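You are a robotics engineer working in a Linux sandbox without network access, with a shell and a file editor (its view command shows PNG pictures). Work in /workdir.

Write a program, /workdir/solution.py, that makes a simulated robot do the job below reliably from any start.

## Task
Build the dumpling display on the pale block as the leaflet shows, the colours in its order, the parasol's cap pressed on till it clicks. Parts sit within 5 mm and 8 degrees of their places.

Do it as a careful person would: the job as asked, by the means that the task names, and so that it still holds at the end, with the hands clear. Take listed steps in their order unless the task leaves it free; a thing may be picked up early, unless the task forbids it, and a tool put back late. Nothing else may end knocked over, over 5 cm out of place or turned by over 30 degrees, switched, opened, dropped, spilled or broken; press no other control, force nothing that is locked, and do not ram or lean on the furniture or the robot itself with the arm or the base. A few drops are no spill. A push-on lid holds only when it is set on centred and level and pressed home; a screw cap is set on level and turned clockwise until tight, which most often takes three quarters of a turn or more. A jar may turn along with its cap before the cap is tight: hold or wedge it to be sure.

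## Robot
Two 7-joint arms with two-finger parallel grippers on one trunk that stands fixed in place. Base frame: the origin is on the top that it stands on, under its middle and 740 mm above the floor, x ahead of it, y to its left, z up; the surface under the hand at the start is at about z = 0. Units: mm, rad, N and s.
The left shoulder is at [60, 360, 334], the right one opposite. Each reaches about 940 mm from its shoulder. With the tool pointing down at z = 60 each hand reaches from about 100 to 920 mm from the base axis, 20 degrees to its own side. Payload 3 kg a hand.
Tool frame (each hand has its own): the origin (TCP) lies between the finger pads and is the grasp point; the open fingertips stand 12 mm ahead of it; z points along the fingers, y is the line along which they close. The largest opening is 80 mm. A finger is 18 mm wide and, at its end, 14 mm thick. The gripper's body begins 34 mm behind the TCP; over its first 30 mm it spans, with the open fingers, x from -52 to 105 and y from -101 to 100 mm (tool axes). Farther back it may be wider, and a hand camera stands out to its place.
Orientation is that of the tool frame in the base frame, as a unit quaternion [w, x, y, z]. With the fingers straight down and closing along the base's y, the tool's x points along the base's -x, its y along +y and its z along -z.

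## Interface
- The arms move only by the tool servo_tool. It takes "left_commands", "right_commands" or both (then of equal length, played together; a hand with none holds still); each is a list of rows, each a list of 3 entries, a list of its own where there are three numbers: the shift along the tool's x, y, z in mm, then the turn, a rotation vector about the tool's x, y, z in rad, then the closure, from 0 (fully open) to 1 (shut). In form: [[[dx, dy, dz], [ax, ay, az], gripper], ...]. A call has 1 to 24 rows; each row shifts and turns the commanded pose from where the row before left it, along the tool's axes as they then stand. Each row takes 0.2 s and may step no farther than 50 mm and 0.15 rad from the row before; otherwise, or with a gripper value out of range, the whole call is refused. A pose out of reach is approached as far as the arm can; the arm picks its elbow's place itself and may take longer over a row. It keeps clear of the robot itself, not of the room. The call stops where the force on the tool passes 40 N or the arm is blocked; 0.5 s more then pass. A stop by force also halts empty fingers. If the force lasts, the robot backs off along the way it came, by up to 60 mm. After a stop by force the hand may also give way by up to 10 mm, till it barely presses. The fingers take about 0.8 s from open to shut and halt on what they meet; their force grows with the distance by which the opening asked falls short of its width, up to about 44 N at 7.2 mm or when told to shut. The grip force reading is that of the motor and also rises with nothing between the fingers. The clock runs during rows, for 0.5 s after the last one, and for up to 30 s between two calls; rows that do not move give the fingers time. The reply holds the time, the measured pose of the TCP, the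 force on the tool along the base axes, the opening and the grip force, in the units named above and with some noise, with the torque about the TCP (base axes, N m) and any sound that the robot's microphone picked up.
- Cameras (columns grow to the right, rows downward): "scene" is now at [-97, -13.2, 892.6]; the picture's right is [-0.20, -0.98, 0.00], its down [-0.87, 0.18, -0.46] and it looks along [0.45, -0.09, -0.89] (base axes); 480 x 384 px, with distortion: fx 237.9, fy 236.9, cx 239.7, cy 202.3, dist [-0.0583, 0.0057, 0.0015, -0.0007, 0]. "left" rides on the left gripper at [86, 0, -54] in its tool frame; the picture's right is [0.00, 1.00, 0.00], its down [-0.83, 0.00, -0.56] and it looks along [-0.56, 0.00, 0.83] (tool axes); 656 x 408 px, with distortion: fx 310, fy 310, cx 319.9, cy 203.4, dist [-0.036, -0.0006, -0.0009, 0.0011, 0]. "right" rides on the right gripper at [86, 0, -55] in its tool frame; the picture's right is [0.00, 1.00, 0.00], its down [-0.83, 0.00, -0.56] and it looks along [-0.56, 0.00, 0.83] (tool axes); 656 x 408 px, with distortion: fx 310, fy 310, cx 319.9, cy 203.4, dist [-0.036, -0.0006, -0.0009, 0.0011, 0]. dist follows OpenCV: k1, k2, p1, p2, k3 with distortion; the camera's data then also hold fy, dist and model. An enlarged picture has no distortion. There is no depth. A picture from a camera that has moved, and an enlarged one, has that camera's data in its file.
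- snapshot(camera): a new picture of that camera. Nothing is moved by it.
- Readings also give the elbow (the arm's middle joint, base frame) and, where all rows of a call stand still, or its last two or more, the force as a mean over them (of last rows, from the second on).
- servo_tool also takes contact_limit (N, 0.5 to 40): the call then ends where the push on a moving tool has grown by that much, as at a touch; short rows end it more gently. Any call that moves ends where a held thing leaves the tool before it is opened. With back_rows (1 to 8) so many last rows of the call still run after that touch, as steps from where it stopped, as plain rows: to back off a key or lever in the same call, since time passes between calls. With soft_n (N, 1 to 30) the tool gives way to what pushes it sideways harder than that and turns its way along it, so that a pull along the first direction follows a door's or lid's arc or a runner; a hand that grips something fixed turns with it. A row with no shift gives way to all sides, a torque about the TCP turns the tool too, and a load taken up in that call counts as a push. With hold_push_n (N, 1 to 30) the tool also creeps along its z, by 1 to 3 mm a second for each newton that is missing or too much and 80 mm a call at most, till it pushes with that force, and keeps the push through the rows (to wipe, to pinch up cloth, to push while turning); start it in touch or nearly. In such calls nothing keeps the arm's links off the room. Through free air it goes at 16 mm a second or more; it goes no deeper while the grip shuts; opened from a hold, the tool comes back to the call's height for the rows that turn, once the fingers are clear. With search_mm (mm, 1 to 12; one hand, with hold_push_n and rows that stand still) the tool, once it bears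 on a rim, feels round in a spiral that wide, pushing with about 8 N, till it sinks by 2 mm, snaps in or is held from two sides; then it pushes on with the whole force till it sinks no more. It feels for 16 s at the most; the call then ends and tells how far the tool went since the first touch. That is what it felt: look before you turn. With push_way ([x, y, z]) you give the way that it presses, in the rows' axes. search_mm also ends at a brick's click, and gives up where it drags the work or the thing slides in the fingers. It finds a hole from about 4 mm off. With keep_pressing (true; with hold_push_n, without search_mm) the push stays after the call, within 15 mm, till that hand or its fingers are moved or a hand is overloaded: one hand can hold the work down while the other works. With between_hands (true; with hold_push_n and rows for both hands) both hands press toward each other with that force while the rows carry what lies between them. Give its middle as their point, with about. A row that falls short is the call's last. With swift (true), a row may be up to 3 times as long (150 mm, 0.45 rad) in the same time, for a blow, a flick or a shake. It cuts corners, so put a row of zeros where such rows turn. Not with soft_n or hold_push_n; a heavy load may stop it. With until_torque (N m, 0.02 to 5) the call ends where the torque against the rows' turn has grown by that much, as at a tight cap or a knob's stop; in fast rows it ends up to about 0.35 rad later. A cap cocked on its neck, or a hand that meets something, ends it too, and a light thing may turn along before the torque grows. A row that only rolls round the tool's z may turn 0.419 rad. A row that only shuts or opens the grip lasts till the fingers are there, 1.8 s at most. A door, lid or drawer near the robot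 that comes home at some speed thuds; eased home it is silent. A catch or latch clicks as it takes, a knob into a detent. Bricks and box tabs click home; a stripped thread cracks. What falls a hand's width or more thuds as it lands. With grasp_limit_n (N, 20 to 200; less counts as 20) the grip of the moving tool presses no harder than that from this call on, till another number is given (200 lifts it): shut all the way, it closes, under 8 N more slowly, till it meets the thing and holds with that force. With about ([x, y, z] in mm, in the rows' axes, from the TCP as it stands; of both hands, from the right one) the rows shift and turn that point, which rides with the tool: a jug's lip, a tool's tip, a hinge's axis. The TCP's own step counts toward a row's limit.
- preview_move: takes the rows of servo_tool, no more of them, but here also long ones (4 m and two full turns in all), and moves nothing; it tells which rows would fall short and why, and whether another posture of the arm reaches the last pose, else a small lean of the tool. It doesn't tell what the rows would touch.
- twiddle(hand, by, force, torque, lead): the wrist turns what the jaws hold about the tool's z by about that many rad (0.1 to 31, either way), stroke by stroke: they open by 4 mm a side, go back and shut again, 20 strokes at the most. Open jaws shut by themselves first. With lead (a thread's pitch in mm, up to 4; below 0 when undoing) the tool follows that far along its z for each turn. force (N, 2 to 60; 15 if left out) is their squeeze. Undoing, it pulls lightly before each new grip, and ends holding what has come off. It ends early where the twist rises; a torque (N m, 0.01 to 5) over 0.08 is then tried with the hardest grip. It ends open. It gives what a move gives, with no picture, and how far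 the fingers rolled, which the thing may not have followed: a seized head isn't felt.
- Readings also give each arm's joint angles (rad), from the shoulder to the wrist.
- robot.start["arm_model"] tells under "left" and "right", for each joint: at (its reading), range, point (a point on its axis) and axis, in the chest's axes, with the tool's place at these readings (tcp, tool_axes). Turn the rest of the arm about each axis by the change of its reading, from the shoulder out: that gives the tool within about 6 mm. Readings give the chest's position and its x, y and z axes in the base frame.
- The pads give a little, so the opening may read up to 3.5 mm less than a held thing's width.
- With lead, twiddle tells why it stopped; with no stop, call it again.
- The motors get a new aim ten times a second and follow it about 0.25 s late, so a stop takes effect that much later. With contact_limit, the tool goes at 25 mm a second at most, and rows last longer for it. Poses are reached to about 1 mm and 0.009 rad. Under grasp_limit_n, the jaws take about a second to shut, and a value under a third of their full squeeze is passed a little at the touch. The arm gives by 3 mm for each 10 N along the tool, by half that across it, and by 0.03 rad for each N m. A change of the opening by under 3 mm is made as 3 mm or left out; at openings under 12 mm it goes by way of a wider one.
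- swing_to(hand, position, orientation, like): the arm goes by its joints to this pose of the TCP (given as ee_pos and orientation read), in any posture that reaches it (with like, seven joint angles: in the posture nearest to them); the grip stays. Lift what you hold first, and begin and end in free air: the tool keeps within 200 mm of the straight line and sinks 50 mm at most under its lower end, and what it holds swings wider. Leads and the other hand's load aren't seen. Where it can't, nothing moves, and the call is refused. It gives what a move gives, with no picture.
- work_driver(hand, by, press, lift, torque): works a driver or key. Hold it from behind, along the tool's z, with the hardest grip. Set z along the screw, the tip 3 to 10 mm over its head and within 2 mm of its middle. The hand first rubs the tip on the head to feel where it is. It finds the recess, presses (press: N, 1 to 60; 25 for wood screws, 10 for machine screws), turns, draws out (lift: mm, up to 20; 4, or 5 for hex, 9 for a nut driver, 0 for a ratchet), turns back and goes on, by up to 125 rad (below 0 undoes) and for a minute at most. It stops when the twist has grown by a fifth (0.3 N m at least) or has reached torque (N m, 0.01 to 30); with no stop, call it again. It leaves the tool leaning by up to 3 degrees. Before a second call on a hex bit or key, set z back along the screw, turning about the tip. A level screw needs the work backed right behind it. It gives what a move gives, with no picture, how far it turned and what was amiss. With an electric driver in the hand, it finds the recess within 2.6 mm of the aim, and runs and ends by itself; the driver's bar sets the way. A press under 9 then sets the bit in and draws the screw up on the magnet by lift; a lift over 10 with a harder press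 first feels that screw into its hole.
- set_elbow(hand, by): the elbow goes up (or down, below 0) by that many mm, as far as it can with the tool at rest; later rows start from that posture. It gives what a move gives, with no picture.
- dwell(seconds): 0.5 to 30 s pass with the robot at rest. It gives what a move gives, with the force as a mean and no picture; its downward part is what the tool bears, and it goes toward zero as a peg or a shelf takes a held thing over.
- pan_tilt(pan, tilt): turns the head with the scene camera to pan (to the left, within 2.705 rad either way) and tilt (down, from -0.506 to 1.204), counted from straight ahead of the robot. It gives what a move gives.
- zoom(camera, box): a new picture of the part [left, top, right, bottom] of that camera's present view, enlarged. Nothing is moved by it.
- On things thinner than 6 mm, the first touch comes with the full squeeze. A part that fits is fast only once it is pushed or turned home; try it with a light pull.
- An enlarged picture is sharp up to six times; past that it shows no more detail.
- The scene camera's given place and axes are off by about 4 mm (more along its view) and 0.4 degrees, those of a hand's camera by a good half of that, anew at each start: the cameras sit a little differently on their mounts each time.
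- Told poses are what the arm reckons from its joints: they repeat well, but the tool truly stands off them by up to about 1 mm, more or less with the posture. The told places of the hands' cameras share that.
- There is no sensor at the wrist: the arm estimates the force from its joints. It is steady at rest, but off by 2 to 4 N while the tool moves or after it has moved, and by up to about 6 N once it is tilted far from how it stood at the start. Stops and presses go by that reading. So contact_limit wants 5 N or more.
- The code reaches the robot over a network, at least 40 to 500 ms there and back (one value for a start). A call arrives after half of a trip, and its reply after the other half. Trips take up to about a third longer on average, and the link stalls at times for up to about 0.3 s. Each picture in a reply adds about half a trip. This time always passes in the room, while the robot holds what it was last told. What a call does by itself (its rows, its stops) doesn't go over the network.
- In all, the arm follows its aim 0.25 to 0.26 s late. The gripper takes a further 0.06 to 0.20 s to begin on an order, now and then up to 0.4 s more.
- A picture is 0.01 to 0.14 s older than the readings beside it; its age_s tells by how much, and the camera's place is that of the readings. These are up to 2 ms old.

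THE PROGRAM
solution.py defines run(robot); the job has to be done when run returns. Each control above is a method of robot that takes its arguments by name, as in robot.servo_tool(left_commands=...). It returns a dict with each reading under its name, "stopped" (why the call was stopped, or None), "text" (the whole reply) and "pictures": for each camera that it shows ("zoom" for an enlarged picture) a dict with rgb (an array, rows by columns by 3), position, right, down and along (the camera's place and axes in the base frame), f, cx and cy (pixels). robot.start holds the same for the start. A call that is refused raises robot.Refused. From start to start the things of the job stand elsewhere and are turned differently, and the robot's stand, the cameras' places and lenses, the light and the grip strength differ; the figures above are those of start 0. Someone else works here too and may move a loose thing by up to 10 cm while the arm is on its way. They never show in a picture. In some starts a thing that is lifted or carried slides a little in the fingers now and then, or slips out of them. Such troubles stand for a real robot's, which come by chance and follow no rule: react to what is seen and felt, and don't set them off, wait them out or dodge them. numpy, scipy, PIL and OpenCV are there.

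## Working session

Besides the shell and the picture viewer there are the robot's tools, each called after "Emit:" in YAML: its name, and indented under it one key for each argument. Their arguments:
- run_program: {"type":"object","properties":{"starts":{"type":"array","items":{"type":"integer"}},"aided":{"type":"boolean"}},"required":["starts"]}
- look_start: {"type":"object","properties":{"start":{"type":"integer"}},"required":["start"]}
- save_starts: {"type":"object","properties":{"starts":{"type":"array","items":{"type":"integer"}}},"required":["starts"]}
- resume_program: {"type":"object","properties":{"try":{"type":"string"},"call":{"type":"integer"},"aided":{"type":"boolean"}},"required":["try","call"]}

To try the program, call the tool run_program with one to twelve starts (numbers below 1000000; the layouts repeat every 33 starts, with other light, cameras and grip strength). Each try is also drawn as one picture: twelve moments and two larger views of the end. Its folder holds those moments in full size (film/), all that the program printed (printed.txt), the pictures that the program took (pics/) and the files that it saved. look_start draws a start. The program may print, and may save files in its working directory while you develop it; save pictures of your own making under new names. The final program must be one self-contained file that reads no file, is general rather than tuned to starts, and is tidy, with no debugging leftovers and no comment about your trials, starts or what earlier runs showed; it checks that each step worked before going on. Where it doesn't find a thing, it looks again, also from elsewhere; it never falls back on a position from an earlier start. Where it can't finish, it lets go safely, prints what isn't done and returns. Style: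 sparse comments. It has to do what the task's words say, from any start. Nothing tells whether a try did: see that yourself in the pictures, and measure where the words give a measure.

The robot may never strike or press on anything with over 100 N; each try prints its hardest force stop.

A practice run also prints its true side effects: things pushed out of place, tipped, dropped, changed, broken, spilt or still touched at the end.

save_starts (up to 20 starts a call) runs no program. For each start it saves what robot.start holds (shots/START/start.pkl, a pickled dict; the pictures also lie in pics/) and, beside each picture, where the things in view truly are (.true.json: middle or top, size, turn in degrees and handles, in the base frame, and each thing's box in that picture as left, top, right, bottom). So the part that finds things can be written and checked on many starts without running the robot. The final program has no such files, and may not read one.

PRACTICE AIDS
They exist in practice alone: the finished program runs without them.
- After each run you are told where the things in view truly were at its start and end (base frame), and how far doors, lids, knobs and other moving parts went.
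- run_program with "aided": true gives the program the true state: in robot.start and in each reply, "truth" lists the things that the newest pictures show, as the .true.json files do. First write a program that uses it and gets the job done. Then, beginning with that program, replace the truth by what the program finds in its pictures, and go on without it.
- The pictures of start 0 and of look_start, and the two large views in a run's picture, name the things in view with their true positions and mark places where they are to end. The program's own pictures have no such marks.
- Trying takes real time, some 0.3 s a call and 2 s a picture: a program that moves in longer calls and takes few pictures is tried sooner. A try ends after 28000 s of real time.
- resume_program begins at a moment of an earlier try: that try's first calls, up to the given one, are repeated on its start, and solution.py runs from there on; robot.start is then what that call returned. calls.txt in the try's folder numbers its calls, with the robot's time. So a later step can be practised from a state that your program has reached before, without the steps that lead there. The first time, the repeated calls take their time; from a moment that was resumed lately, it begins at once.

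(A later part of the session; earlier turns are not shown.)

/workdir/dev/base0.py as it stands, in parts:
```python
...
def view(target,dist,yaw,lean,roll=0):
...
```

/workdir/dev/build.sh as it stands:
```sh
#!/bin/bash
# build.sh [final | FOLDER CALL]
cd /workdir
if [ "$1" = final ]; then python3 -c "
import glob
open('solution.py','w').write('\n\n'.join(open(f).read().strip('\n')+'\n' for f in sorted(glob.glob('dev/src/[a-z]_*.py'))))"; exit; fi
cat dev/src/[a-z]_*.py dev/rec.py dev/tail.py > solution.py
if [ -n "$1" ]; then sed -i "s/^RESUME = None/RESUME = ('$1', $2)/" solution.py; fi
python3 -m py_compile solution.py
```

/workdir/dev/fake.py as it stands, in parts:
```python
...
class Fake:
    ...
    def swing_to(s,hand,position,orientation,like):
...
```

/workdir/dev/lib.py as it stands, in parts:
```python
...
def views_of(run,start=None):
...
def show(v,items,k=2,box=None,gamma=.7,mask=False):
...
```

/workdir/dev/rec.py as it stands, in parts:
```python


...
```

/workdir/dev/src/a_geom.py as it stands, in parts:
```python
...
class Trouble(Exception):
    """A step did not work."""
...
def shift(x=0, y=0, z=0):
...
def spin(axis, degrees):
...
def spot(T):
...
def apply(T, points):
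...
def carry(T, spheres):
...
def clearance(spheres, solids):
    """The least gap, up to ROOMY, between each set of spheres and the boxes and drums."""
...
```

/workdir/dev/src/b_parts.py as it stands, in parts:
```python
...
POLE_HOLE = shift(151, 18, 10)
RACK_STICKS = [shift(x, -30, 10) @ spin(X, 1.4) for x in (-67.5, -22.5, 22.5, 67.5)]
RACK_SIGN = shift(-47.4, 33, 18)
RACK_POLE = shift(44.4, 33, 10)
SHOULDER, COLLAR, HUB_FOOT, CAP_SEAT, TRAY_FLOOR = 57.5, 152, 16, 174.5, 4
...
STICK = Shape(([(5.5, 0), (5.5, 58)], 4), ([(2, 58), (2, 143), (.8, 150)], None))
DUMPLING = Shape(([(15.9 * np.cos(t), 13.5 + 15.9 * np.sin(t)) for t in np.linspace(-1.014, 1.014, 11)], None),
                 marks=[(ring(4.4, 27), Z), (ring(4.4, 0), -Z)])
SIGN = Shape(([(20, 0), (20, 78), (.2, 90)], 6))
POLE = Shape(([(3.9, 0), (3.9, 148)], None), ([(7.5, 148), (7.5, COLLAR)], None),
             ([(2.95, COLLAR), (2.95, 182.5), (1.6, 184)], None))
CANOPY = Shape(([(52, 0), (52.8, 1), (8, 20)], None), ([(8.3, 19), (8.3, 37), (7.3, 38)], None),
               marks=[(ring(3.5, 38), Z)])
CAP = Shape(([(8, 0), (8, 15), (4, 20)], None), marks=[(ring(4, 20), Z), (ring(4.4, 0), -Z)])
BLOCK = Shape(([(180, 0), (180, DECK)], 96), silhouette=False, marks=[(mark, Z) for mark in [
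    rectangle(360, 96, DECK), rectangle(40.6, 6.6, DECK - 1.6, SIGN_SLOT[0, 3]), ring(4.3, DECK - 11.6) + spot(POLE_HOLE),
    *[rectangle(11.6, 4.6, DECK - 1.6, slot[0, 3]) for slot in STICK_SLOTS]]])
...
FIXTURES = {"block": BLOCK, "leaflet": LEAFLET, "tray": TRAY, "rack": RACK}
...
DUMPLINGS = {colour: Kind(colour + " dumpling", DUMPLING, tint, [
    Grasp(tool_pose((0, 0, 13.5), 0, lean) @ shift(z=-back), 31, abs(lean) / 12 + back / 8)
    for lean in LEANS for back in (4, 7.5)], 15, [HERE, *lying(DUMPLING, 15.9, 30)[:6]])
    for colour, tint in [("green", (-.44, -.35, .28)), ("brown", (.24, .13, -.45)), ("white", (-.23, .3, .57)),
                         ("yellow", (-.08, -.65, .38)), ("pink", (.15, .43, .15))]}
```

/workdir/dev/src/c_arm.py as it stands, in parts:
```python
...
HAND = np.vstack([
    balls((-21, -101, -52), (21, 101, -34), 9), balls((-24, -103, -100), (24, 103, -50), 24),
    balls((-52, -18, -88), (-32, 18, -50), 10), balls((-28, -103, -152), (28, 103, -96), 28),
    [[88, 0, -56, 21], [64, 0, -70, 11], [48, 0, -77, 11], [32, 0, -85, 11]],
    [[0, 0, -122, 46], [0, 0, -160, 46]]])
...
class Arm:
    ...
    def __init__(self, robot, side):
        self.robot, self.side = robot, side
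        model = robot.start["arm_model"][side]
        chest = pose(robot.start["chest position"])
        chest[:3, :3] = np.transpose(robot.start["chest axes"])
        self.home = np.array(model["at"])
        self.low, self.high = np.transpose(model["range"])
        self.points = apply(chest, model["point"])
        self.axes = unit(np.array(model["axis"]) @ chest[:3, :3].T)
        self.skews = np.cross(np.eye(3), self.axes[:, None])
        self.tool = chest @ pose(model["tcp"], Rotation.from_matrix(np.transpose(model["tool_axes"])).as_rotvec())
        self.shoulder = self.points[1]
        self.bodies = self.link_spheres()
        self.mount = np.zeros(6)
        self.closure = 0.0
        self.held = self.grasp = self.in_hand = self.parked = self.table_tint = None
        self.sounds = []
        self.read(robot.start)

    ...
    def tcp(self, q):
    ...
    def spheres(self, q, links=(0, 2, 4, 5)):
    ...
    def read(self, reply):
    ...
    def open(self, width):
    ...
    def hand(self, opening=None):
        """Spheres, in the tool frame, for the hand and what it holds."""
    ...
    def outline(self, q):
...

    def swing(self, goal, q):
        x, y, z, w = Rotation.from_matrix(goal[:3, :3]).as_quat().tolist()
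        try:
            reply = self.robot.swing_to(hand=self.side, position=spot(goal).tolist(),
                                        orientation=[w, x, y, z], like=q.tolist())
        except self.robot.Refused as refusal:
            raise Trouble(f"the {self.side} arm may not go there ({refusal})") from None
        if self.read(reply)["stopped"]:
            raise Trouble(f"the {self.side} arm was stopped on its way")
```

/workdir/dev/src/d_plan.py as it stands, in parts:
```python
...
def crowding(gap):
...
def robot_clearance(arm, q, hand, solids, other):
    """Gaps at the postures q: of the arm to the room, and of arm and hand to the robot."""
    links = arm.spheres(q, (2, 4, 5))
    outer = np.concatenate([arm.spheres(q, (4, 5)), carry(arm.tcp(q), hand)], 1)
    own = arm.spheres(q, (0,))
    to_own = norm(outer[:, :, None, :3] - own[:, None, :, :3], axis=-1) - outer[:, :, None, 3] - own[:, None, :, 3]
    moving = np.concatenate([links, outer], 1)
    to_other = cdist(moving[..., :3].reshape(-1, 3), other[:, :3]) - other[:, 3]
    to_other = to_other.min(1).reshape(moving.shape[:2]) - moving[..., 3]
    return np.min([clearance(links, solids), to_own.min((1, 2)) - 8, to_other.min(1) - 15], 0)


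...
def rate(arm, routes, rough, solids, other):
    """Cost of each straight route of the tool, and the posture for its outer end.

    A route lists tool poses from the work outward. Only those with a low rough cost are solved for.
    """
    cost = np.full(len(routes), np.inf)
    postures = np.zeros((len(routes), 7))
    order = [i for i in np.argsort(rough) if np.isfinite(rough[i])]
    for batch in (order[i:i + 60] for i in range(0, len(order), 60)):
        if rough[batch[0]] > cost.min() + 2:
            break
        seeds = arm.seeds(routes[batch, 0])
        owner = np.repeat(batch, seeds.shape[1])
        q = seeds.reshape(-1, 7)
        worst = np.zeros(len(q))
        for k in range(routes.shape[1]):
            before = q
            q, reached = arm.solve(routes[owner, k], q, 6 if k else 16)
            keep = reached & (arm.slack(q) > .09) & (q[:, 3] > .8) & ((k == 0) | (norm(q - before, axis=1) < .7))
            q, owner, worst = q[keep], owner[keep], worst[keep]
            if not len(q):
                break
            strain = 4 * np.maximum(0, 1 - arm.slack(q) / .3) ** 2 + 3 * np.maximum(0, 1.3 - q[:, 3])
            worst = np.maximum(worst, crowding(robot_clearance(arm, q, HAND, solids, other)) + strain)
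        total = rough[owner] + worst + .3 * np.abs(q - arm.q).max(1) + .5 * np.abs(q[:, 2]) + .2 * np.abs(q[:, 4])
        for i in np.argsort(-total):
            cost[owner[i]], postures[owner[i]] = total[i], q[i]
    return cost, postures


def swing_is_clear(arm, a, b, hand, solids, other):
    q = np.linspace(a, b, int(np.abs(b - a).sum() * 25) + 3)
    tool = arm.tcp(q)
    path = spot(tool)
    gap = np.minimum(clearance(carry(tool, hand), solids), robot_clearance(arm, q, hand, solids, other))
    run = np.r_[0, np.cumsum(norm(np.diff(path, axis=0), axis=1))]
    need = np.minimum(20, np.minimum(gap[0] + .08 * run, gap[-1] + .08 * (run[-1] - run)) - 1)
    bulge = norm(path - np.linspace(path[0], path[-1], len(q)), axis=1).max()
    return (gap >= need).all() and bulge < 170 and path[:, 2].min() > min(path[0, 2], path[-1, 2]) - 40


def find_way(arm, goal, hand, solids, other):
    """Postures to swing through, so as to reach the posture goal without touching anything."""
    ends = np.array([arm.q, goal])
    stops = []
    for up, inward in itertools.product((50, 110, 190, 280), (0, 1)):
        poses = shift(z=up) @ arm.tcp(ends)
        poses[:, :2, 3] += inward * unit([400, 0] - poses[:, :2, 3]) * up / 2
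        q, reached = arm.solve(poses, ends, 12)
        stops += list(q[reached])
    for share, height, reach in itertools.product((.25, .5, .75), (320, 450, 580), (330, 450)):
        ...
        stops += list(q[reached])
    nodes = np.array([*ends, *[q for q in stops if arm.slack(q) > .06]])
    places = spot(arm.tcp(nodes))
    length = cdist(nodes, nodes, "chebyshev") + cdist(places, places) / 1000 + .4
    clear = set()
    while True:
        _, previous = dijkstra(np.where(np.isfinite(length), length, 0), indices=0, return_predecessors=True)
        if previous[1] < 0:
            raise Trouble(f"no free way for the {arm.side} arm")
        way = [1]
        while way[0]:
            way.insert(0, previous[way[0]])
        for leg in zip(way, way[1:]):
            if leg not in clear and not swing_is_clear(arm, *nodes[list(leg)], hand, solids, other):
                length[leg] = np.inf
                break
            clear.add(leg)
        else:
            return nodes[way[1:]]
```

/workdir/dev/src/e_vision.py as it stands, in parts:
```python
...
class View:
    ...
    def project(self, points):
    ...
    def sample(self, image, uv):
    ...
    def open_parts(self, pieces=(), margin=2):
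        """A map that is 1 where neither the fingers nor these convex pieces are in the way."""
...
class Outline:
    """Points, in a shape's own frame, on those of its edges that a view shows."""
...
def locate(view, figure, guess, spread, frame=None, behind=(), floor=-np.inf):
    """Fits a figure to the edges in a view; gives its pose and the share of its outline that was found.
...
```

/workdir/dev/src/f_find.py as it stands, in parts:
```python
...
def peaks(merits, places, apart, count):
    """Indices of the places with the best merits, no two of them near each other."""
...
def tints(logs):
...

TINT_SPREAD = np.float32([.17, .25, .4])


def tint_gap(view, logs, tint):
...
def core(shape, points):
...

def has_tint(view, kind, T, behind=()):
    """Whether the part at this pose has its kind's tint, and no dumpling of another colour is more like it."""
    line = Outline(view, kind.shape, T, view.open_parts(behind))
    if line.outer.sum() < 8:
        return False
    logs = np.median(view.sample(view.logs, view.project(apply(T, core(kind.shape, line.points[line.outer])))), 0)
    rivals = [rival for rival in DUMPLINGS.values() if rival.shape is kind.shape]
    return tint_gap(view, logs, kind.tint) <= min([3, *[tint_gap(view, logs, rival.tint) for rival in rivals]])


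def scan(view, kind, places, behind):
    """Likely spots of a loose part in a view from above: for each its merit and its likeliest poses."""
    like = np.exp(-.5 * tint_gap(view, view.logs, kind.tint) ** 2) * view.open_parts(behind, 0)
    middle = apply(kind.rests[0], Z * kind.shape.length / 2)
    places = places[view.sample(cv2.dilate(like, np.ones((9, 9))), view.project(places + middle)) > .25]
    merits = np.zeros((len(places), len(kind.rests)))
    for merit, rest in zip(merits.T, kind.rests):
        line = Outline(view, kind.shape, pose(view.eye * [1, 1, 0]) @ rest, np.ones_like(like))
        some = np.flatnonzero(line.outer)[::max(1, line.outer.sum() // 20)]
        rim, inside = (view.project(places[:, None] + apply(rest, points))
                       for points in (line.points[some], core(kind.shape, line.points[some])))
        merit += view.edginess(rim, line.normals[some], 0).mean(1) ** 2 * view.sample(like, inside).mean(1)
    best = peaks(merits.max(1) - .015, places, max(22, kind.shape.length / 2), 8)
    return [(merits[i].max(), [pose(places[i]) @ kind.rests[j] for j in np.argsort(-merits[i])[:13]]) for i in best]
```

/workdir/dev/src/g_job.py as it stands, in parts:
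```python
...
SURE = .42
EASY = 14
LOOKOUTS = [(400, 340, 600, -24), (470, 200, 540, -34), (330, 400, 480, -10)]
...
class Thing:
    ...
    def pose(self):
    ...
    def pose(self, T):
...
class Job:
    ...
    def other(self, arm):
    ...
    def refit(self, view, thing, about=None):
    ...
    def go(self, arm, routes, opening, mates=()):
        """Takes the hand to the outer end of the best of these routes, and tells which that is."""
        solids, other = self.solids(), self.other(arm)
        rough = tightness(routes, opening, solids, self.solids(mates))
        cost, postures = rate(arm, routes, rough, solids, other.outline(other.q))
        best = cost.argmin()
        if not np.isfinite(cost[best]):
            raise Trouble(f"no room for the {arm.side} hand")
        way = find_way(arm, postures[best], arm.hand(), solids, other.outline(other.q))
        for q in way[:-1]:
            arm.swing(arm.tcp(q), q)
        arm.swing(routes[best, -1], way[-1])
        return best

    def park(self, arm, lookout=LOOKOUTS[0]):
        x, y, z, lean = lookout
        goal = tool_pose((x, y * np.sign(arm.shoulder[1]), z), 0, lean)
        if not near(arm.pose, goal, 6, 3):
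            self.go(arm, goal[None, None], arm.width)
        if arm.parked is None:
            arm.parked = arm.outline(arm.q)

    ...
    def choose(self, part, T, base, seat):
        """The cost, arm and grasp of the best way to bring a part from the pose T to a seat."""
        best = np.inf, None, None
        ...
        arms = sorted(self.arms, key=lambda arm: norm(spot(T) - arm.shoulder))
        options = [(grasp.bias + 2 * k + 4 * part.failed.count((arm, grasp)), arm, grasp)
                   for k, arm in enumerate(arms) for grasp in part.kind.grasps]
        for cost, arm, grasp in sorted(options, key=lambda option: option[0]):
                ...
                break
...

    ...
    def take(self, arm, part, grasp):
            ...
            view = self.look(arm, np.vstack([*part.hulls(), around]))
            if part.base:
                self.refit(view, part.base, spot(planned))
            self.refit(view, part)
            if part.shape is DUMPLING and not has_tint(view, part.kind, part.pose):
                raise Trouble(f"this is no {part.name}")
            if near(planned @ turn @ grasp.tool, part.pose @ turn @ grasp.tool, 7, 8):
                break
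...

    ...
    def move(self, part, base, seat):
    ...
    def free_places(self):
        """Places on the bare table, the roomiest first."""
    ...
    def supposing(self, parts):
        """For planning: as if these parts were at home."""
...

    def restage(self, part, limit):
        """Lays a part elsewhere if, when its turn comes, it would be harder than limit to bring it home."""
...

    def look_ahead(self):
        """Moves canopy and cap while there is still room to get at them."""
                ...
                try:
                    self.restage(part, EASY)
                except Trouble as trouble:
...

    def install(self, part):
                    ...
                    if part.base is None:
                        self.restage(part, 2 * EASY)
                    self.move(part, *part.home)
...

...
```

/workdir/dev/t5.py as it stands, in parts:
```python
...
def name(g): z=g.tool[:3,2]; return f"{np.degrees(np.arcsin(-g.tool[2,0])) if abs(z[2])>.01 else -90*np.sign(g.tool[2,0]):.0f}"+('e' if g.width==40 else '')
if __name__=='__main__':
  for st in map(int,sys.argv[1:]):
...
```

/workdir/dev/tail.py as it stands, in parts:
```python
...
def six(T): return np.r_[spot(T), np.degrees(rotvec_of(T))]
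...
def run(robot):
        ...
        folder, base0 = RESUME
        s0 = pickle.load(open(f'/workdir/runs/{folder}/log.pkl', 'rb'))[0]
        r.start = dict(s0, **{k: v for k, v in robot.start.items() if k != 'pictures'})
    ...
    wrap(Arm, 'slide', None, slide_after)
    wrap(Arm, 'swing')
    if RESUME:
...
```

```bash
cd /workdir; cat > dev/fits.py <<'EOF'
# python3 - RUN[:START] CALL[:k] ... : draws the fits made on these calls
import sys; sys.path.insert(0,'/workdir')
from dev.lib import *
def load(spec):
    run,*st=map(int,spec.split(':'))
    get,V,arms,log=views_of(run,*st)
    states,fits=pickle.load(open(glob.glob(f'/workdir/runs/{run:03d}_start{st[0] if st else "*"}/states.pkl')[0],'rb'))
    s=states[max(states)]
    for a,x in zip(arms.values(),s['arms']): a.mount,a.table_tint=x[:2]
    return get,V,arms,log,states,fits
SH=dict(stick=STICK,sign=SIGN,pole=POLE,canopy=CANOPY,cap=CAP,**FIXTURES)
def tile(ims,w=3,out='/tmp/o.png'):
    ims=ims+[ims[0]*0]*(-len(ims)%w); cv2.imwrite(out,np.vstack([np.hstack(ims[i:i+w]) for i in range(0,len(ims),w)]))
if __name__=='__main__':
    get,V,arms,log,states,fits=load(sys.argv[1]); ims=[]; b0=min(states) if min(states)>100 else 0
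    for c in map(int,sys.argv[2:]):
        v=get(c-b0); F=[f for f in fits if f[0]==c]
        if len(F)>4:
            print(c,[(round(f[4],2),f[3][:3,2].round(1).tolist()) for f in F]); F=[max(F,key=lambda f:f[4])]
        im=show(v,[(SH.get(n,DUMPLING),T) for _,n,T0,T,s in F],k=1)
        im=cv2.resize(im,(656,408)); cv2.putText(im,f'{c} '+' '.join(f'{n[:6]} {s:.2f}' for _,n,_,_,s in F),(5,20),0,.6,(255,255,0),2); ims.append(im)
    tile(ims,2 if len(ims)<=4 else 3)
EOF
python3 - 16 45 163 44 57 52 119 < dev/fits.py
```

```text
45 [(np.float64(0.88), [-0.9, 0.3, 0.0]), (np.float64(0.59), [0.9, -0.3, 0.0]), (np.float64(0.88), [-0.9, 0.3, 0.0]), (np.float64(0.39), [1.0, 0.0, 0.0]), (np.float64(0.52), [-0.5, 0.9, 0.0]), (np.float64(0.41), [0.5, -0.9, 0.0]), (np.float64(0.4), [0.0, 0.0, 1.0]), (np.float64(0.41), [0.9, 0.3, 0.0]), (np.float64(0.39), [-0.9, -0.4, 0.0]), (np.float64(0.51), [-0.3, -0.9, 0.0]), (np.float64(0.49), [-0.4, 0.9, 0.0]), (np.float64(0.45), [0.4, 0.9, 0.0]), (np.float64(0.52), [-0.3, -0.9, 0.0])]
163 [(np.float64(0.91), [-0.9, 0.3, 0.0]), (np.float64(0.61), [0.9, -0.3, 0.0]), (np.float64(0.9), [-0.9, 0.3, 0.0]), (np.float64(0.38), [1.0, -0.0, 0.0]), (np.float64(0.52), [-0.4, 0.9, 0.0]), (np.float64(0.48), [-0.9, -0.5, 0.0]), (np.float64(0.38), [0.9, 0.5, 0.0]), (np.float64(0.37), [0.0, 0.0, 1.0]), (np.float64(0.49), [-0.3, 0.9, 0.0]), (np.float64(0.43), [0.6, -0.8, 0.0]), (np.float64(0.44), [0.3, -1.0, 0.0]), (np.float64(0.54), [-0.3, -0.9, 0.0]), (np.float64(0.48), [0.3, 0.9, 0.0])]
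```

View /tmp/o.png

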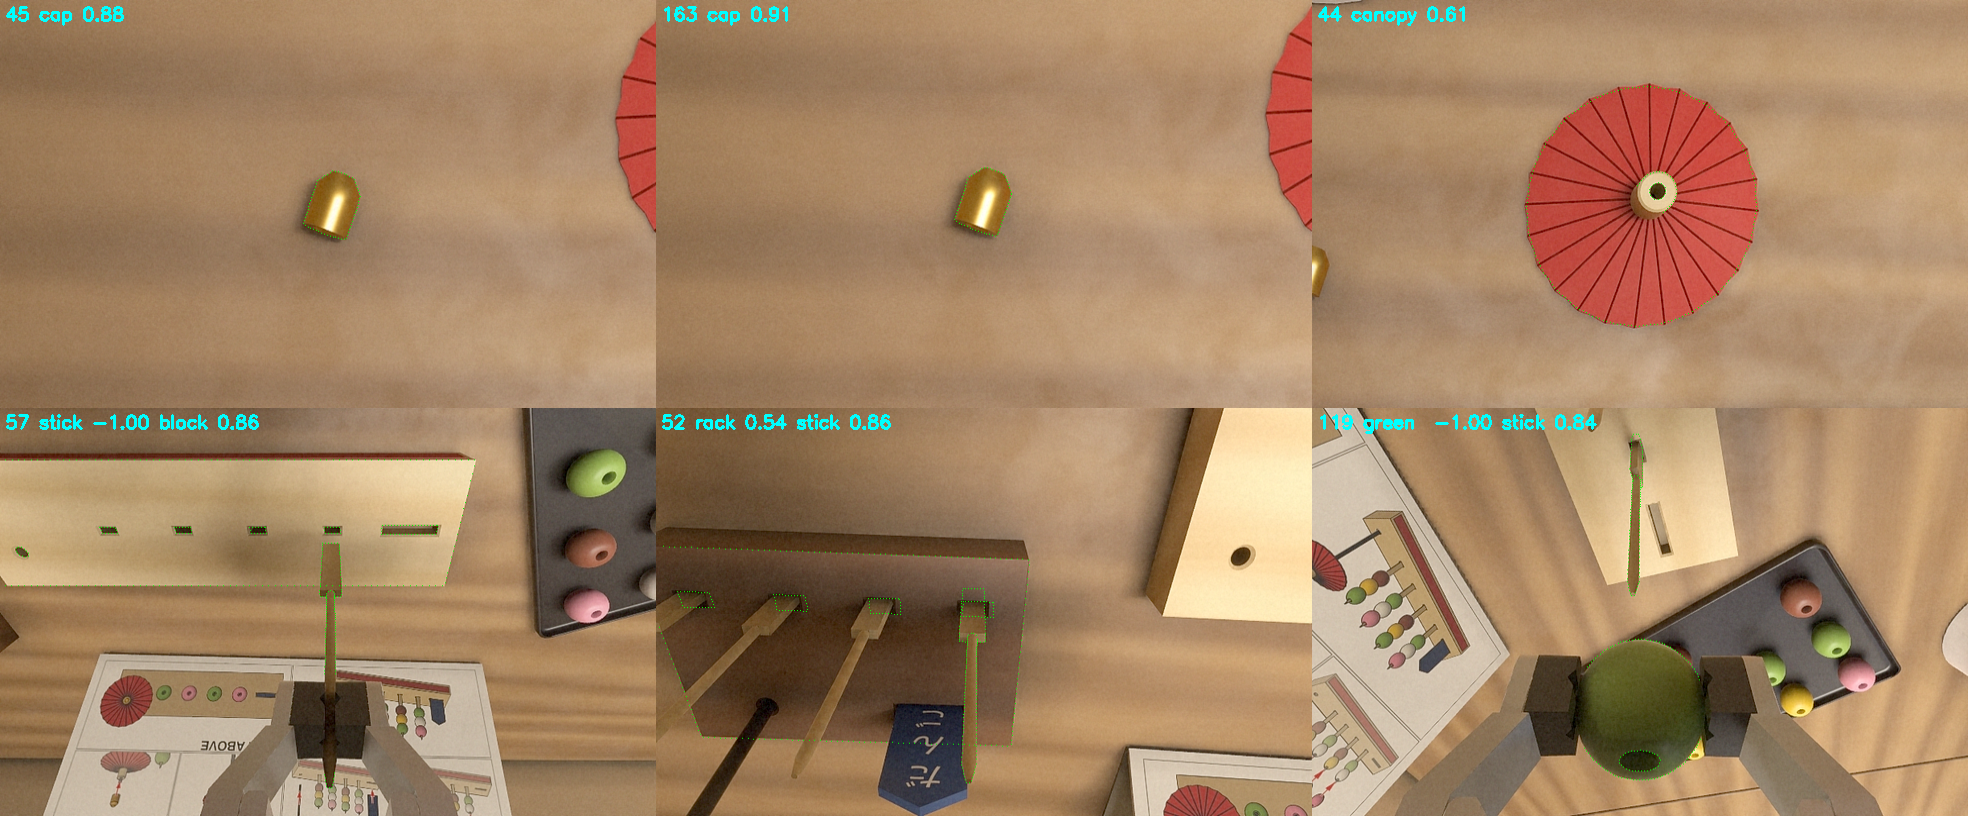

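```bash
cd /workdir; cat > /tmp/r1.py <<'EOF'
import sys; sys.path.insert(0,'/workdir')
from dev.fits import *
get,V,arms,log,states,fits=load('16')
ims=[]
for c in (52,67,82,97):
    v=get(c); T=[f for f in fits if f[0]==c and f[1]=='rack'][0][3]; S=[f for f in fits if f[0]==c and f[1]=='stick'][0][3]
    x,y=np.meshgrid(np.arange(-110,110,.25),np.arange(70,-70,-.25)); P=apply(T,np.stack([x,y,x*0+32],-1).reshape(-1,3)).reshape(*x.shape,3)
    im=(255*(v.sample(v.rgb,v.project(P))[:,:,::-1]/255.)**.6).astype(np.uint8).copy()
    for px in (-90,90): im[::8,int((px+110)*4)]=(0,255,0)
    for py in (-55,55): im[int((70-py)*4),::8]=(0,255,0)
    for s in RACK_STICKS: cv2.circle(im,(int((s[0,3]+110)*4),int((70-s[1,3])*4)),2,(0,255,0),-1)
    print(c,apply(inv(T)@S,Z*22)); ims.append(im)
tile(ims,2)
EOF
python3 - < /tmp/r1.py
```

```text
52 [-64.99 -30.92  31.97]
67 [-22.82 -31.03  31.96]
82 [ 23.1  -30.89  31.97]
97 [ 68.37 -31.07  31.96]
```

View /tmp/o.png

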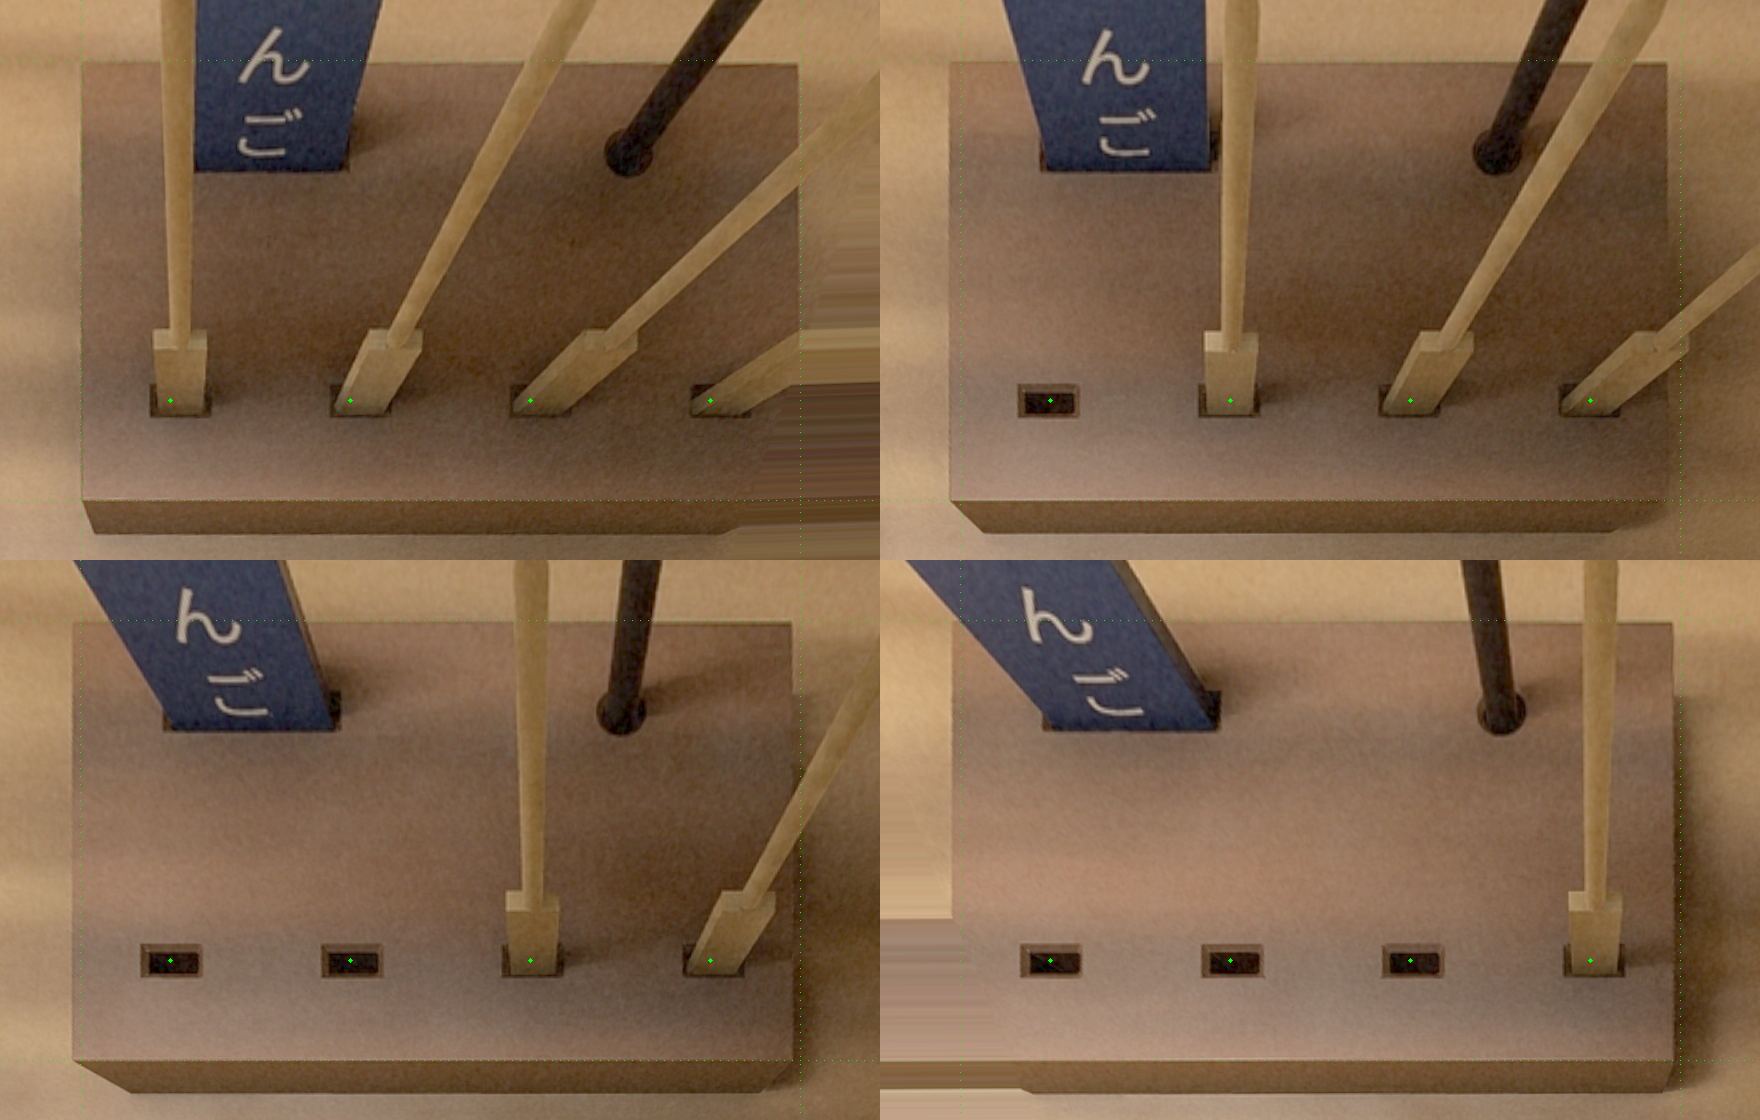

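```bash
cd /workdir; python3 - <<'EOF'
from dev.ed import *
rep(B,'(-67.5, -22.5, 22.5, 67.5)','(-65, -20, 25, 70)')
rep(B,'shift(-47.4, 33, 18)','shift(-45, 32.6, 18)')
rep(B,'shift(44.4, 33, 10)','shift(47, 32.6, 10)')
rep(C,'''        self.points = apply(chest''','''        self.low[5] = 0  # bent back, the hand comes too near the forearm
        self.points = apply(chest''')
sub(C,'    def swing(self','',
'''    def swing(self, q, goal=None):
        """Goes by the joints to the posture q, in two halves if need be; tells whether the robot allowed it."""
        goal = self.tcp(q) if goal is None else goal
        x, y, z, w = Rotation.from_matrix(goal[:3, :3]).as_quat().tolist()
        try:
            reply = self.robot.swing_to(hand=self.side, position=spot(goal).tolist(),
                                        orientation=[w, x, y, z], like=q.tolist())
        except self.robot.Refused:
            return np.abs(q - self.q).max() > 1.2 and self.swing((self.q + q) / 2) and self.swing(q, goal)
        if self.read(reply)["stopped"]:
            raise Trouble(f"the {self.side} arm was stopped on its way")
        return True
''')
rep(D,'''    outer = np.concatenate([arm.spheres(q, (4, 5)), carry(arm.tcp(q), hand)], 1)''','''    outer = np.concatenate([arm.spheres(q, (4, 5)), carry(arm.tcp(q), hand + [0, 0, 0, 25])], 1)''')
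rep(D,'to_own.min((1, 2)) - 8, to_other.min(1) - 15]','to_own.min((1, 2)) - 15, to_other.min(1) - 42]')
rep(D,'''    """Postures to swing through, so as to reach the posture goal without touching anything."""''','''    """Postures to swing through, so as to reach the posture goal without touching anything; none if it can't be."""''')
rep(D,'''            raise Trouble(f"no free way for the {arm.side} arm")''','''            return []''')
rep(D,'return nodes[way[1:]]','return list(nodes[way[1:]])')
sub(G,'        best = cost.argmin()\n','    def park(','''        for best in np.argsort(cost)[:min(5, np.isfinite(cost).sum())]:
            way = find_way(arm, postures[best], arm.hand(), solids, other.outline(other.q))
            if way and all(map(arm.swing, way[:-1])) and arm.swing(way[-1], routes[best, -1]):
                return best
        raise Trouble(f"no room for the {arm.side} hand")

''')
rep(G,'''        options = [(grasp.bias + 2 * k + 4 * part.failed.count((arm, grasp)), arm, grasp)
                   for k, arm in enumerate(arms) for grasp in part.kind.grasps]''',
'''        options = [(grasp.bias + 3 * k + sum(1.5 + 3 * (g is grasp) for a, g in part.failed if a is arm), arm, grasp)
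                   for k, arm in enumerate(arms) for grasp in part.kind.grasps]''')
rep(G,'''            if part.base:
                self.refit(view, part.base, spot(planned))
            self.refit(view, part)
            if part.shape is DUMPLING and not has_tint(view, part.kind, part.pose):
''','''            if part.base:
                with contextlib.suppress(Trouble):
                    self.refit(view, part.base, spot(planned))
            self.refit(view, part)
            if part.shape is DUMPLING and is_other_colour(view, part.kind, part.pose):
''')
sub(F,'def has_tint(','def scan(','''def colour_of(view, shape, T):
    line = Outline(view, shape, T, view.open_parts())
    points = core(shape, line.points[line.outer]) if line.outer.any() else [Z * shape.length / 2]
    return np.median(view.sample(view.logs, view.project(apply(T, points))), 0)


def has_tint(view, kind, T):
    """Whether the part at this pose has its kind's tint, and no dumpling of another colour is more like it."""
    logs = colour_of(view, kind.shape, T)
    rivals = [rival for rival in DUMPLINGS.values() if rival.shape is kind.shape]
    return tint_gap(view, logs, kind.tint) <= min([3, *[tint_gap(view, logs, rival.tint) for rival in rivals]])


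def is_other_colour(view, kind, T):
    """Whether a dumpling right under the hand, perhaps in its shadow, is clearly not of this kind."""
    hue = (tints(colour_of(view, DUMPLING, T)) - view.arm.table_tint)[:2]
    gaps = {DUMPLINGS[colour]: norm((hue - shaded) / TINT_SPREAD[:2]) for colour, shaded in SHADED_HUES.items()}
    return gaps[kind] > min(gaps.values()) + .9


''')
rep(F,'''TINT_SPREAD = np.float32([.17, .25, .4])
''','''TINT_SPREAD = np.float32([.17, .25, .4])
SHADED_HUES = {"green": (-.38, -.58), "brown": (.33, 0), "white": (-.16, .22), "yellow": (.03, -1.12), "pink": (.3, .37)}
''')
EOF
sed -i "s/    wrap(Arm, 'swing')/    wrap(Arm, 'swing', None, lambda c, v, a, q, *g: v or say('   refused', a.side, np.round(q * 10), spot(a.tcp(q))))/" dev/tail.py
time python3 - 0 1 4 5 8 10 11 14 17 20 26 28 30 < dev/t5.py
```

```text
0: stR0:2 stR0:3 stR0:3 stR15:3 R0:6 L-15:4 L-15:4 R15:9 L0:3 L-30:5 L-15:4 L0:4 R15:9 R15:7 L0:4 L-30:5 siR-45:4 poR0:2 ca-:inf caR60:6 ca-:inf 20 s
1: stR0:2 stR0:3 stR0:3 stR-15:3 L-15:4 L0:3 L0:3 R0:5 L0:3 L-15:4 L0:3 L-15:5 L-30:6 L-30:5 L0:4 L-15:3 siR-45:4 poR0:1 caR-45:5 ca-:inf ca-:inf 11 s
4: stR0:2 stR0:2 stR0:3 stR0:2 L-30:5 L-15:4 L-30:6 L-30:5 L0:3 R15:8 L-15:4 L-15:6 -:inf R15:7 L0:3 L-30:5 siR-45:4 poR0:1 caL0:4 ca-:inf ca-:inf 15 s
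5: stR-30:4 stR-30:6 stR30:7 stR30:7 R0:5 L-15:5 L-30:6 L-45:7 L-15:4 L-45:8 L-30:4 L-15:5 L-60:15 L-45:13 L0:4 L-30:6 siR-45:4 poR-15:2 caR15:6 ca-:inf ca-:inf 22 s
8: stR0:2 stR0:2 stR0:2 stR0:1 L-15:4 L0:4 L-30:5 L-30:4 L0:3 R0:6 L-15:4 L-30:5 R15:10 R0:5 L0:3 L-30:4 siR-30:3 poR0:2 caR-45:6 ca-:inf ca-:inf 15 s
10: stR-15:4 stR-15:4 stR-15:4 stR-15:3 L0:3 L0:3 L0:3 L-15:5 L0:3 L-15:4 L0:3 L0:3 R0:8 L-15:5 L0:2 L15:4 siR-45:4 poR0:2 caR-30:5 ca-:inf ca-:inf 12 s
11: stR-45:6 stL30:9 stL30:10 st-:inf L-45:6 L-30:6 R0:5 L-45:8 L-15:4 L-45:7 L-30:5 L-15:5 L-60:13 R30:21 L-30:8 L-45:6 si-:inf poR-30:5 caR-30:4 caL-90:13 caR-75:10 34 s
14: stR-15:4 stR-15:5 stR30:6 stR-15:4 L-15:4 L0:3 L-15:4 L-15:6 L0:3 L-30:5 L0:4 L0:4 R0:7 L-30:5 L0:4 L-15:4 siR-45:4 poR15:2 ca-:inf ca-:inf ca-:inf 12 s
17: stR-30:4 stL0:5 stL0:5 stL15:6 L-30:6 L-15:4 L-15:4 L-45:7 L-15:4 L-30:5 L-15:4 L0:6 L-45:7 R15:8 L0:4 L-30:5 siR-45:4 poR-15:4 caR-45:6 ca-:inf ca-:inf 15 s
20: stR0:1 stR0:2 stR0:3 stR-15:3 L-30:5 L-15:4 L-30:5 R0:6 L0:3 R15:7 L-15:4 L-15:6 L-60:15 R15:7 L0:4 L-30:5 siR-30:12 poR0:1 caL0:5 caR45:5 ca-:inf 15 s
26: stR0:2 stR0:3 stR0:3 stR0:3 R0:6 L-15:4 L-15:4 R-45:10 L0:3 L-15:5 L-15:4 L-15:4 L-30:6 R15:9 L-15:4 L-30:4 siR-45:4 poR0:1 caR-30:5 ca-:inf ca-:inf 16 s
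28: stR-15:4 stR-15:3 stR0:3 stR0:2 R0:4 L15:4 L-30:5 R0:8 L0:3 R15:6 L-15:4 L0:4 L-60:15 R15:7 L0:3 L-30:5 siR-45:4 poR0:1 caR-30:4 ca-:inf ca-:inf 12 s
30: stR0:1 stR0:3 stR-15:3 stR-15:4 L15:4 L0:3 L0:3 R0:7 L0:3 L-15:4 L0:3 L0:3 L-30:5 L-15:5 L0:4 L15:4 siR-45:4 poR0:1 caR-45:4 ca-:inf ca-:inf 11 s
real	3m32.669s
user	3m32.183s
sys	0m0.550s
```

```bash
cd /workdir; python3 - <<'EOF'
from dev.ed import *
rep(D,'carry(arm.tcp(q), hand + [0, 0, 0, 25])','carry(arm.tcp(q), hand)')
rep(D,'''    return np.min([clearance(links, solids), to_own.min((1, 2)) - 15, to_other.min(1) - 42], 0)''',
'''    return clearance(links, solids), np.minimum(to_own.min((1, 2)) - 10, to_other.min(1) - 18)''')
rep(D,'''            worst = np.maximum(worst, crowding(robot_clearance(arm, q, HAND, solids, other)) + strain)''',
'''            to_room, to_robot = robot_clearance(arm, q, HAND, solids, other)
            strain += 8 * np.maximum(0, 1 - to_robot / 42) + crowding(to_robot)
            worst = np.maximum(worst, crowding(to_room) + strain)''')
rep(D,'''    gap = np.minimum(clearance(carry(tool, hand), solids), robot_clearance(arm, q, hand, solids, other))''',
'''    gap = np.min([clearance(carry(tool, hand), solids), *robot_clearance(arm, q, hand, solids, other)], 0)''')
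EOF
(python3 - 0 4 5 14 < dev/t5.py > /tmp/a.txt &  python3 - 11 17 20 28 < dev/t5.py; wait; cat /tmp/a.txt)
```

```text
11: stR-45:6 stL30:8 stR-75:9 stL30:16 L-45:6 L-30:6 R0:5 L-45:8 L-15:4 L-45:7 L-30:5 L-15:5 L-60:13 R15:10 L-30:8 L-45:6 siR45:16 poR-30:5 caR-30:4 caL-90:13 caR-75:10 32 s
17: stR-30:4 stL0:5 stL0:6 stL15:6 L-30:6 L-15:4 L-15:4 L-45:7 L-15:4 L-30:5 L-15:4 L0:6 L-45:7 R15:8 L0:4 L-30:5 siR-45:4 poR-15:4 caR-45:6 ca-:inf ca-:inf 18 s
20: stR0:1 stR0:2 stR0:3 stR-15:3 L-30:5 L-15:4 L-30:6 R0:6 L0:4 R15:7 L-15:4 L-15:6 R-30:13 R15:7 L0:4 L-30:5 siR-30:12 poR0:1 caL0:5 caR45:5 ca-:inf 17 s
28: stR-15:4 stR-15:3 stR0:3 stR0:2 R0:4 L15:4 L-30:5 R-15:8 L0:3 R15:6 L-15:4 L-15:4 R-30:11 R15:7 L0:3 L-30:5 siR-60e:3 poR0:1 caR-30:4 ca-:inf ca-:inf 18 s
0: stR0:2 stR0:3 stR0:3 stR15:3 R0:6 L-15:4 L-15:4 R-15:9 L0:3 L-30:5 L-15:4 L0:4 R15:9 R0:6 L0:4 L-30:5 siR-45:4 poR0:2 caL-45:13 caR60:6 ca-:inf 14 s
4: stR0:2 stR0:2 stR0:3 stR0:2 L-30:5 L-15:4 L-30:6 L-30:5 L0:4 R15:8 L-15:4 L-15:6 R-30:12 R15:7 L0:3 L-30:5 siR-45:4 poR0:1 caL0:4 caL-90:24 caL-90:19 15 s
5: stR-30:4 stR-30:6 stR30:7 stR30:7 R0:5 L-15:5 L-30:6 L-45:7 L-15:4 R15:7 L-30:4 L-15:5 L-60:15 R15:7 L0:4 L-30:6 siR-45:4 poR-15:2 caR-45:6 ca-:inf ca-:inf 24 s
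14: stR-15:4 stR-15:5 stR30:6 stR-15:4 L-15:4 L0:3 L-15:4 L-15:6 L0:3 L-30:5 L15:3 L0:4 R0:6 L-30:5 L0:4 L-15:4 siR-45:4 poR15:2 caL30:16 ca-:inf ca-:inf 13 s
```

```bash
cd /workdir; python3 - <<'EOF'
from dev.ed import *
sub(G,'    def restage(','    def look_ahead(','''    def restage(self, part):
        """Lays a part elsewhere if that is easier than bringing it home from where it lies, when its turn comes."""
        earlier = [other for other in self.parts[:self.parts.index(part)] if not other.done]
        with self.supposing(earlier):
            limit = min(self.choose(part, part.pose, *part.home)[0] - 3, 28)
        if limit < EASY or self.choose(part, part.pose, None, part.pose)[0] > 2 * limit:
            return
        rests = [rest for rest in part.kind.rests if abs(rest[2, 2] - part.pose[2, 2]) < .5]
        places = self.free_places()
        for place in places[peaks(np.arange(len(places), 0, -1), places, 90, 5)]:
            stages = [pose(place) @ rest for rest in rests[::1 + len(rests) // 13]]
            with self.supposing(earlier):
                costs = [self.choose(part, stage, *part.home)[0] for stage in stages]
            for i in np.argsort(costs)[:4]:
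                if costs[i] < EASY and self.choose(part, part.pose, None, stages[i])[0] < limit:
                    return self.move(part, None, stages[i])

''')
rep(G,'self.restage(part, 2 * EASY)','self.restage(part)')
rep(G,'self.restage(part, EASY)','self.restage(part)')
rep(G,'EASY = 14','EASY = 11')
EOF
dev/build.sh
```

```text
(no output)
```

Emit:
run_program:
  starts: [11]

```text
start 11: the program ran to its end; ended at 54 s after 24 calls; force stops 0; side effects: none; picture: runs/017_start11/film.png
truly, at the start (base frame, mm): bamboo stick middle [221.0, -278.0, 85.0], turned -84.0 degrees; bamboo stick middle [226.0, -322.0, 85.0], turned -84.0 degrees; bamboo stick middle [231.0, -367.0, 85.0], turned -84.0 degrees; bamboo stick middle [236.0, -412.0, 85.0], turned -84.0 degrees; green dumpling middle [251.0, 248.0, 18.0], turned -94.0 degrees; white dumpling middle [379.0, 301.0, 18.0], turned -94.0 degrees; pink dumpling middle [199.0, 377.0, 18.0], turned -94.0 degrees; brown dumpling middle [312.0, 244.0, 18.0], turned -94.0 degrees; yellow dumpling middle [260.0, 372.0, 18.0], turned -94.0 degrees; green dumpling middle [322.0, 367.0, 18.0], turned -94.0 degrees; green dumpling middle [194.0, 315.0, 18.0], turned -94.0 degrees; white dumpling middle [317.0, 305.0, 18.0], turned -94.0 degrees; pink dumpling middle [374.0, 239.0, 18.0], turned -94.0 degrees; brown dumpling middle [189.0, 253.0, 18.0], turned -94.0 degrees; yellow dumpling middle [384.0, 362.0, 18.0], turned -94.0 degrees; green dumpling middle [256.0, 310.0, 18.0], turned -94.0 degrees
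truly, at the end (base frame, mm): bamboo stick middle [221.0, -278.0, 85.0], turned -84.0 degrees; bamboo stick middle [226.0, -322.0, 85.0], turned -84.0 degrees; bamboo stick middle [231.0, -367.0, 85.0], turned -84.0 degrees; bamboo stick middle [236.0, -412.0, 85.0], turned -84.0 degrees; green dumpling middle [251.0, 248.0, 18.0], turned -94.0 degrees; white dumpling middle [379.0, 301.0, 18.0], turned -94.0 degrees; pink dumpling middle [199.0, 377.0, 18.0], turned -94.0 degrees; brown dumpling middle [312.0, 244.0, 18.0], turned -94.0 degrees; yellow dumpling middle [260.0, 372.0, 18.0], turned -94.0 degrees; green dumpling middle [322.0, 367.0, 18.0], turned -94.0 degrees; green dumpling middle [194.0, 315.0, 18.0], turned -94.0 degrees; white dumpling middle [317.0, 305.0, 18.0], turned -94.0 degrees; pink dumpling middle [374.0, 239.0, 18.0], turned -94.0 degrees; brown dumpling middle [189.0, 253.0, 18.0], turned -94.0 degrees; yellow dumpling middle [384.0, 362.0, 18.0], turned -94.0 degrees; green dumpling middle [256.0, 310.0, 18.0], turned -94.0 degrees
Stopped: the hand cameras do not see the block. Not done: stick, stick, stick, stick, green dumpling, brown dumpling, green dumpling, brown dumpling, white dumpling, yellow dumpling, white dumpling, yellow dumpling, pink dumpling, green dumpling, pink dumpling, green dumpling, sign, pole, canopy, cap
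calls 24 real 56 in calls 48
robot time 54
```

```bash
cd /workdir; cat runs/017_start11/trace.txt; cat > /tmp/k1.py <<'EOF'
import sys; sys.path.insert(0,'/workdir')
from dev.fits import *
get,V,arms,log=views_of(17)
line=open('runs/017_start11/trace.txt').read()
b=np.array(line.split('block [')[1].split(']')[0].split(),float); block=shift(*b[:2])@spin(Z,b[2]); ims=[]
for c in V:
    if c<7: continue
    v=get(c)
    if not v.arm or v.eye[2]>400: continue
    T,s=locate(v,BLOCK,block,(8,8,3,.004,.004,.015)); print(c,v.arm.side,s,six(inv(block)@T)); ims.append(show(v,[(BLOCK,T)],k=1))
tile(ims)
EOF
python3 - < /tmp/k1.py
```

```text
9 10s  fixtures block [205.9 -42.7 -89.9] leaflet [477.  -44.2  -0.1] tray [281.8 310.2 -94.4] rack [ 258.1 -334.4  -83.1] (np.float64(592.9910834017098), np.int64(648))
22 46s   !! get_bearings the hand cameras do not see the block
13 left 0.9265314807710495 [ 1.75  4.39 -0.45  0.01 -0.06 -0.07]
18 right 0.9092803249265649 [ 8.03  5.11  2.82 -0.03  0.05 -0.13]
20 right 0.9205924424985422 [ 7.03 -0.41  3.31 -0.01  0.09 -0.09]
22 right 0.8642643286096815 [-2.55  0.56  2.87  0.06 -0.   -0.14]
```

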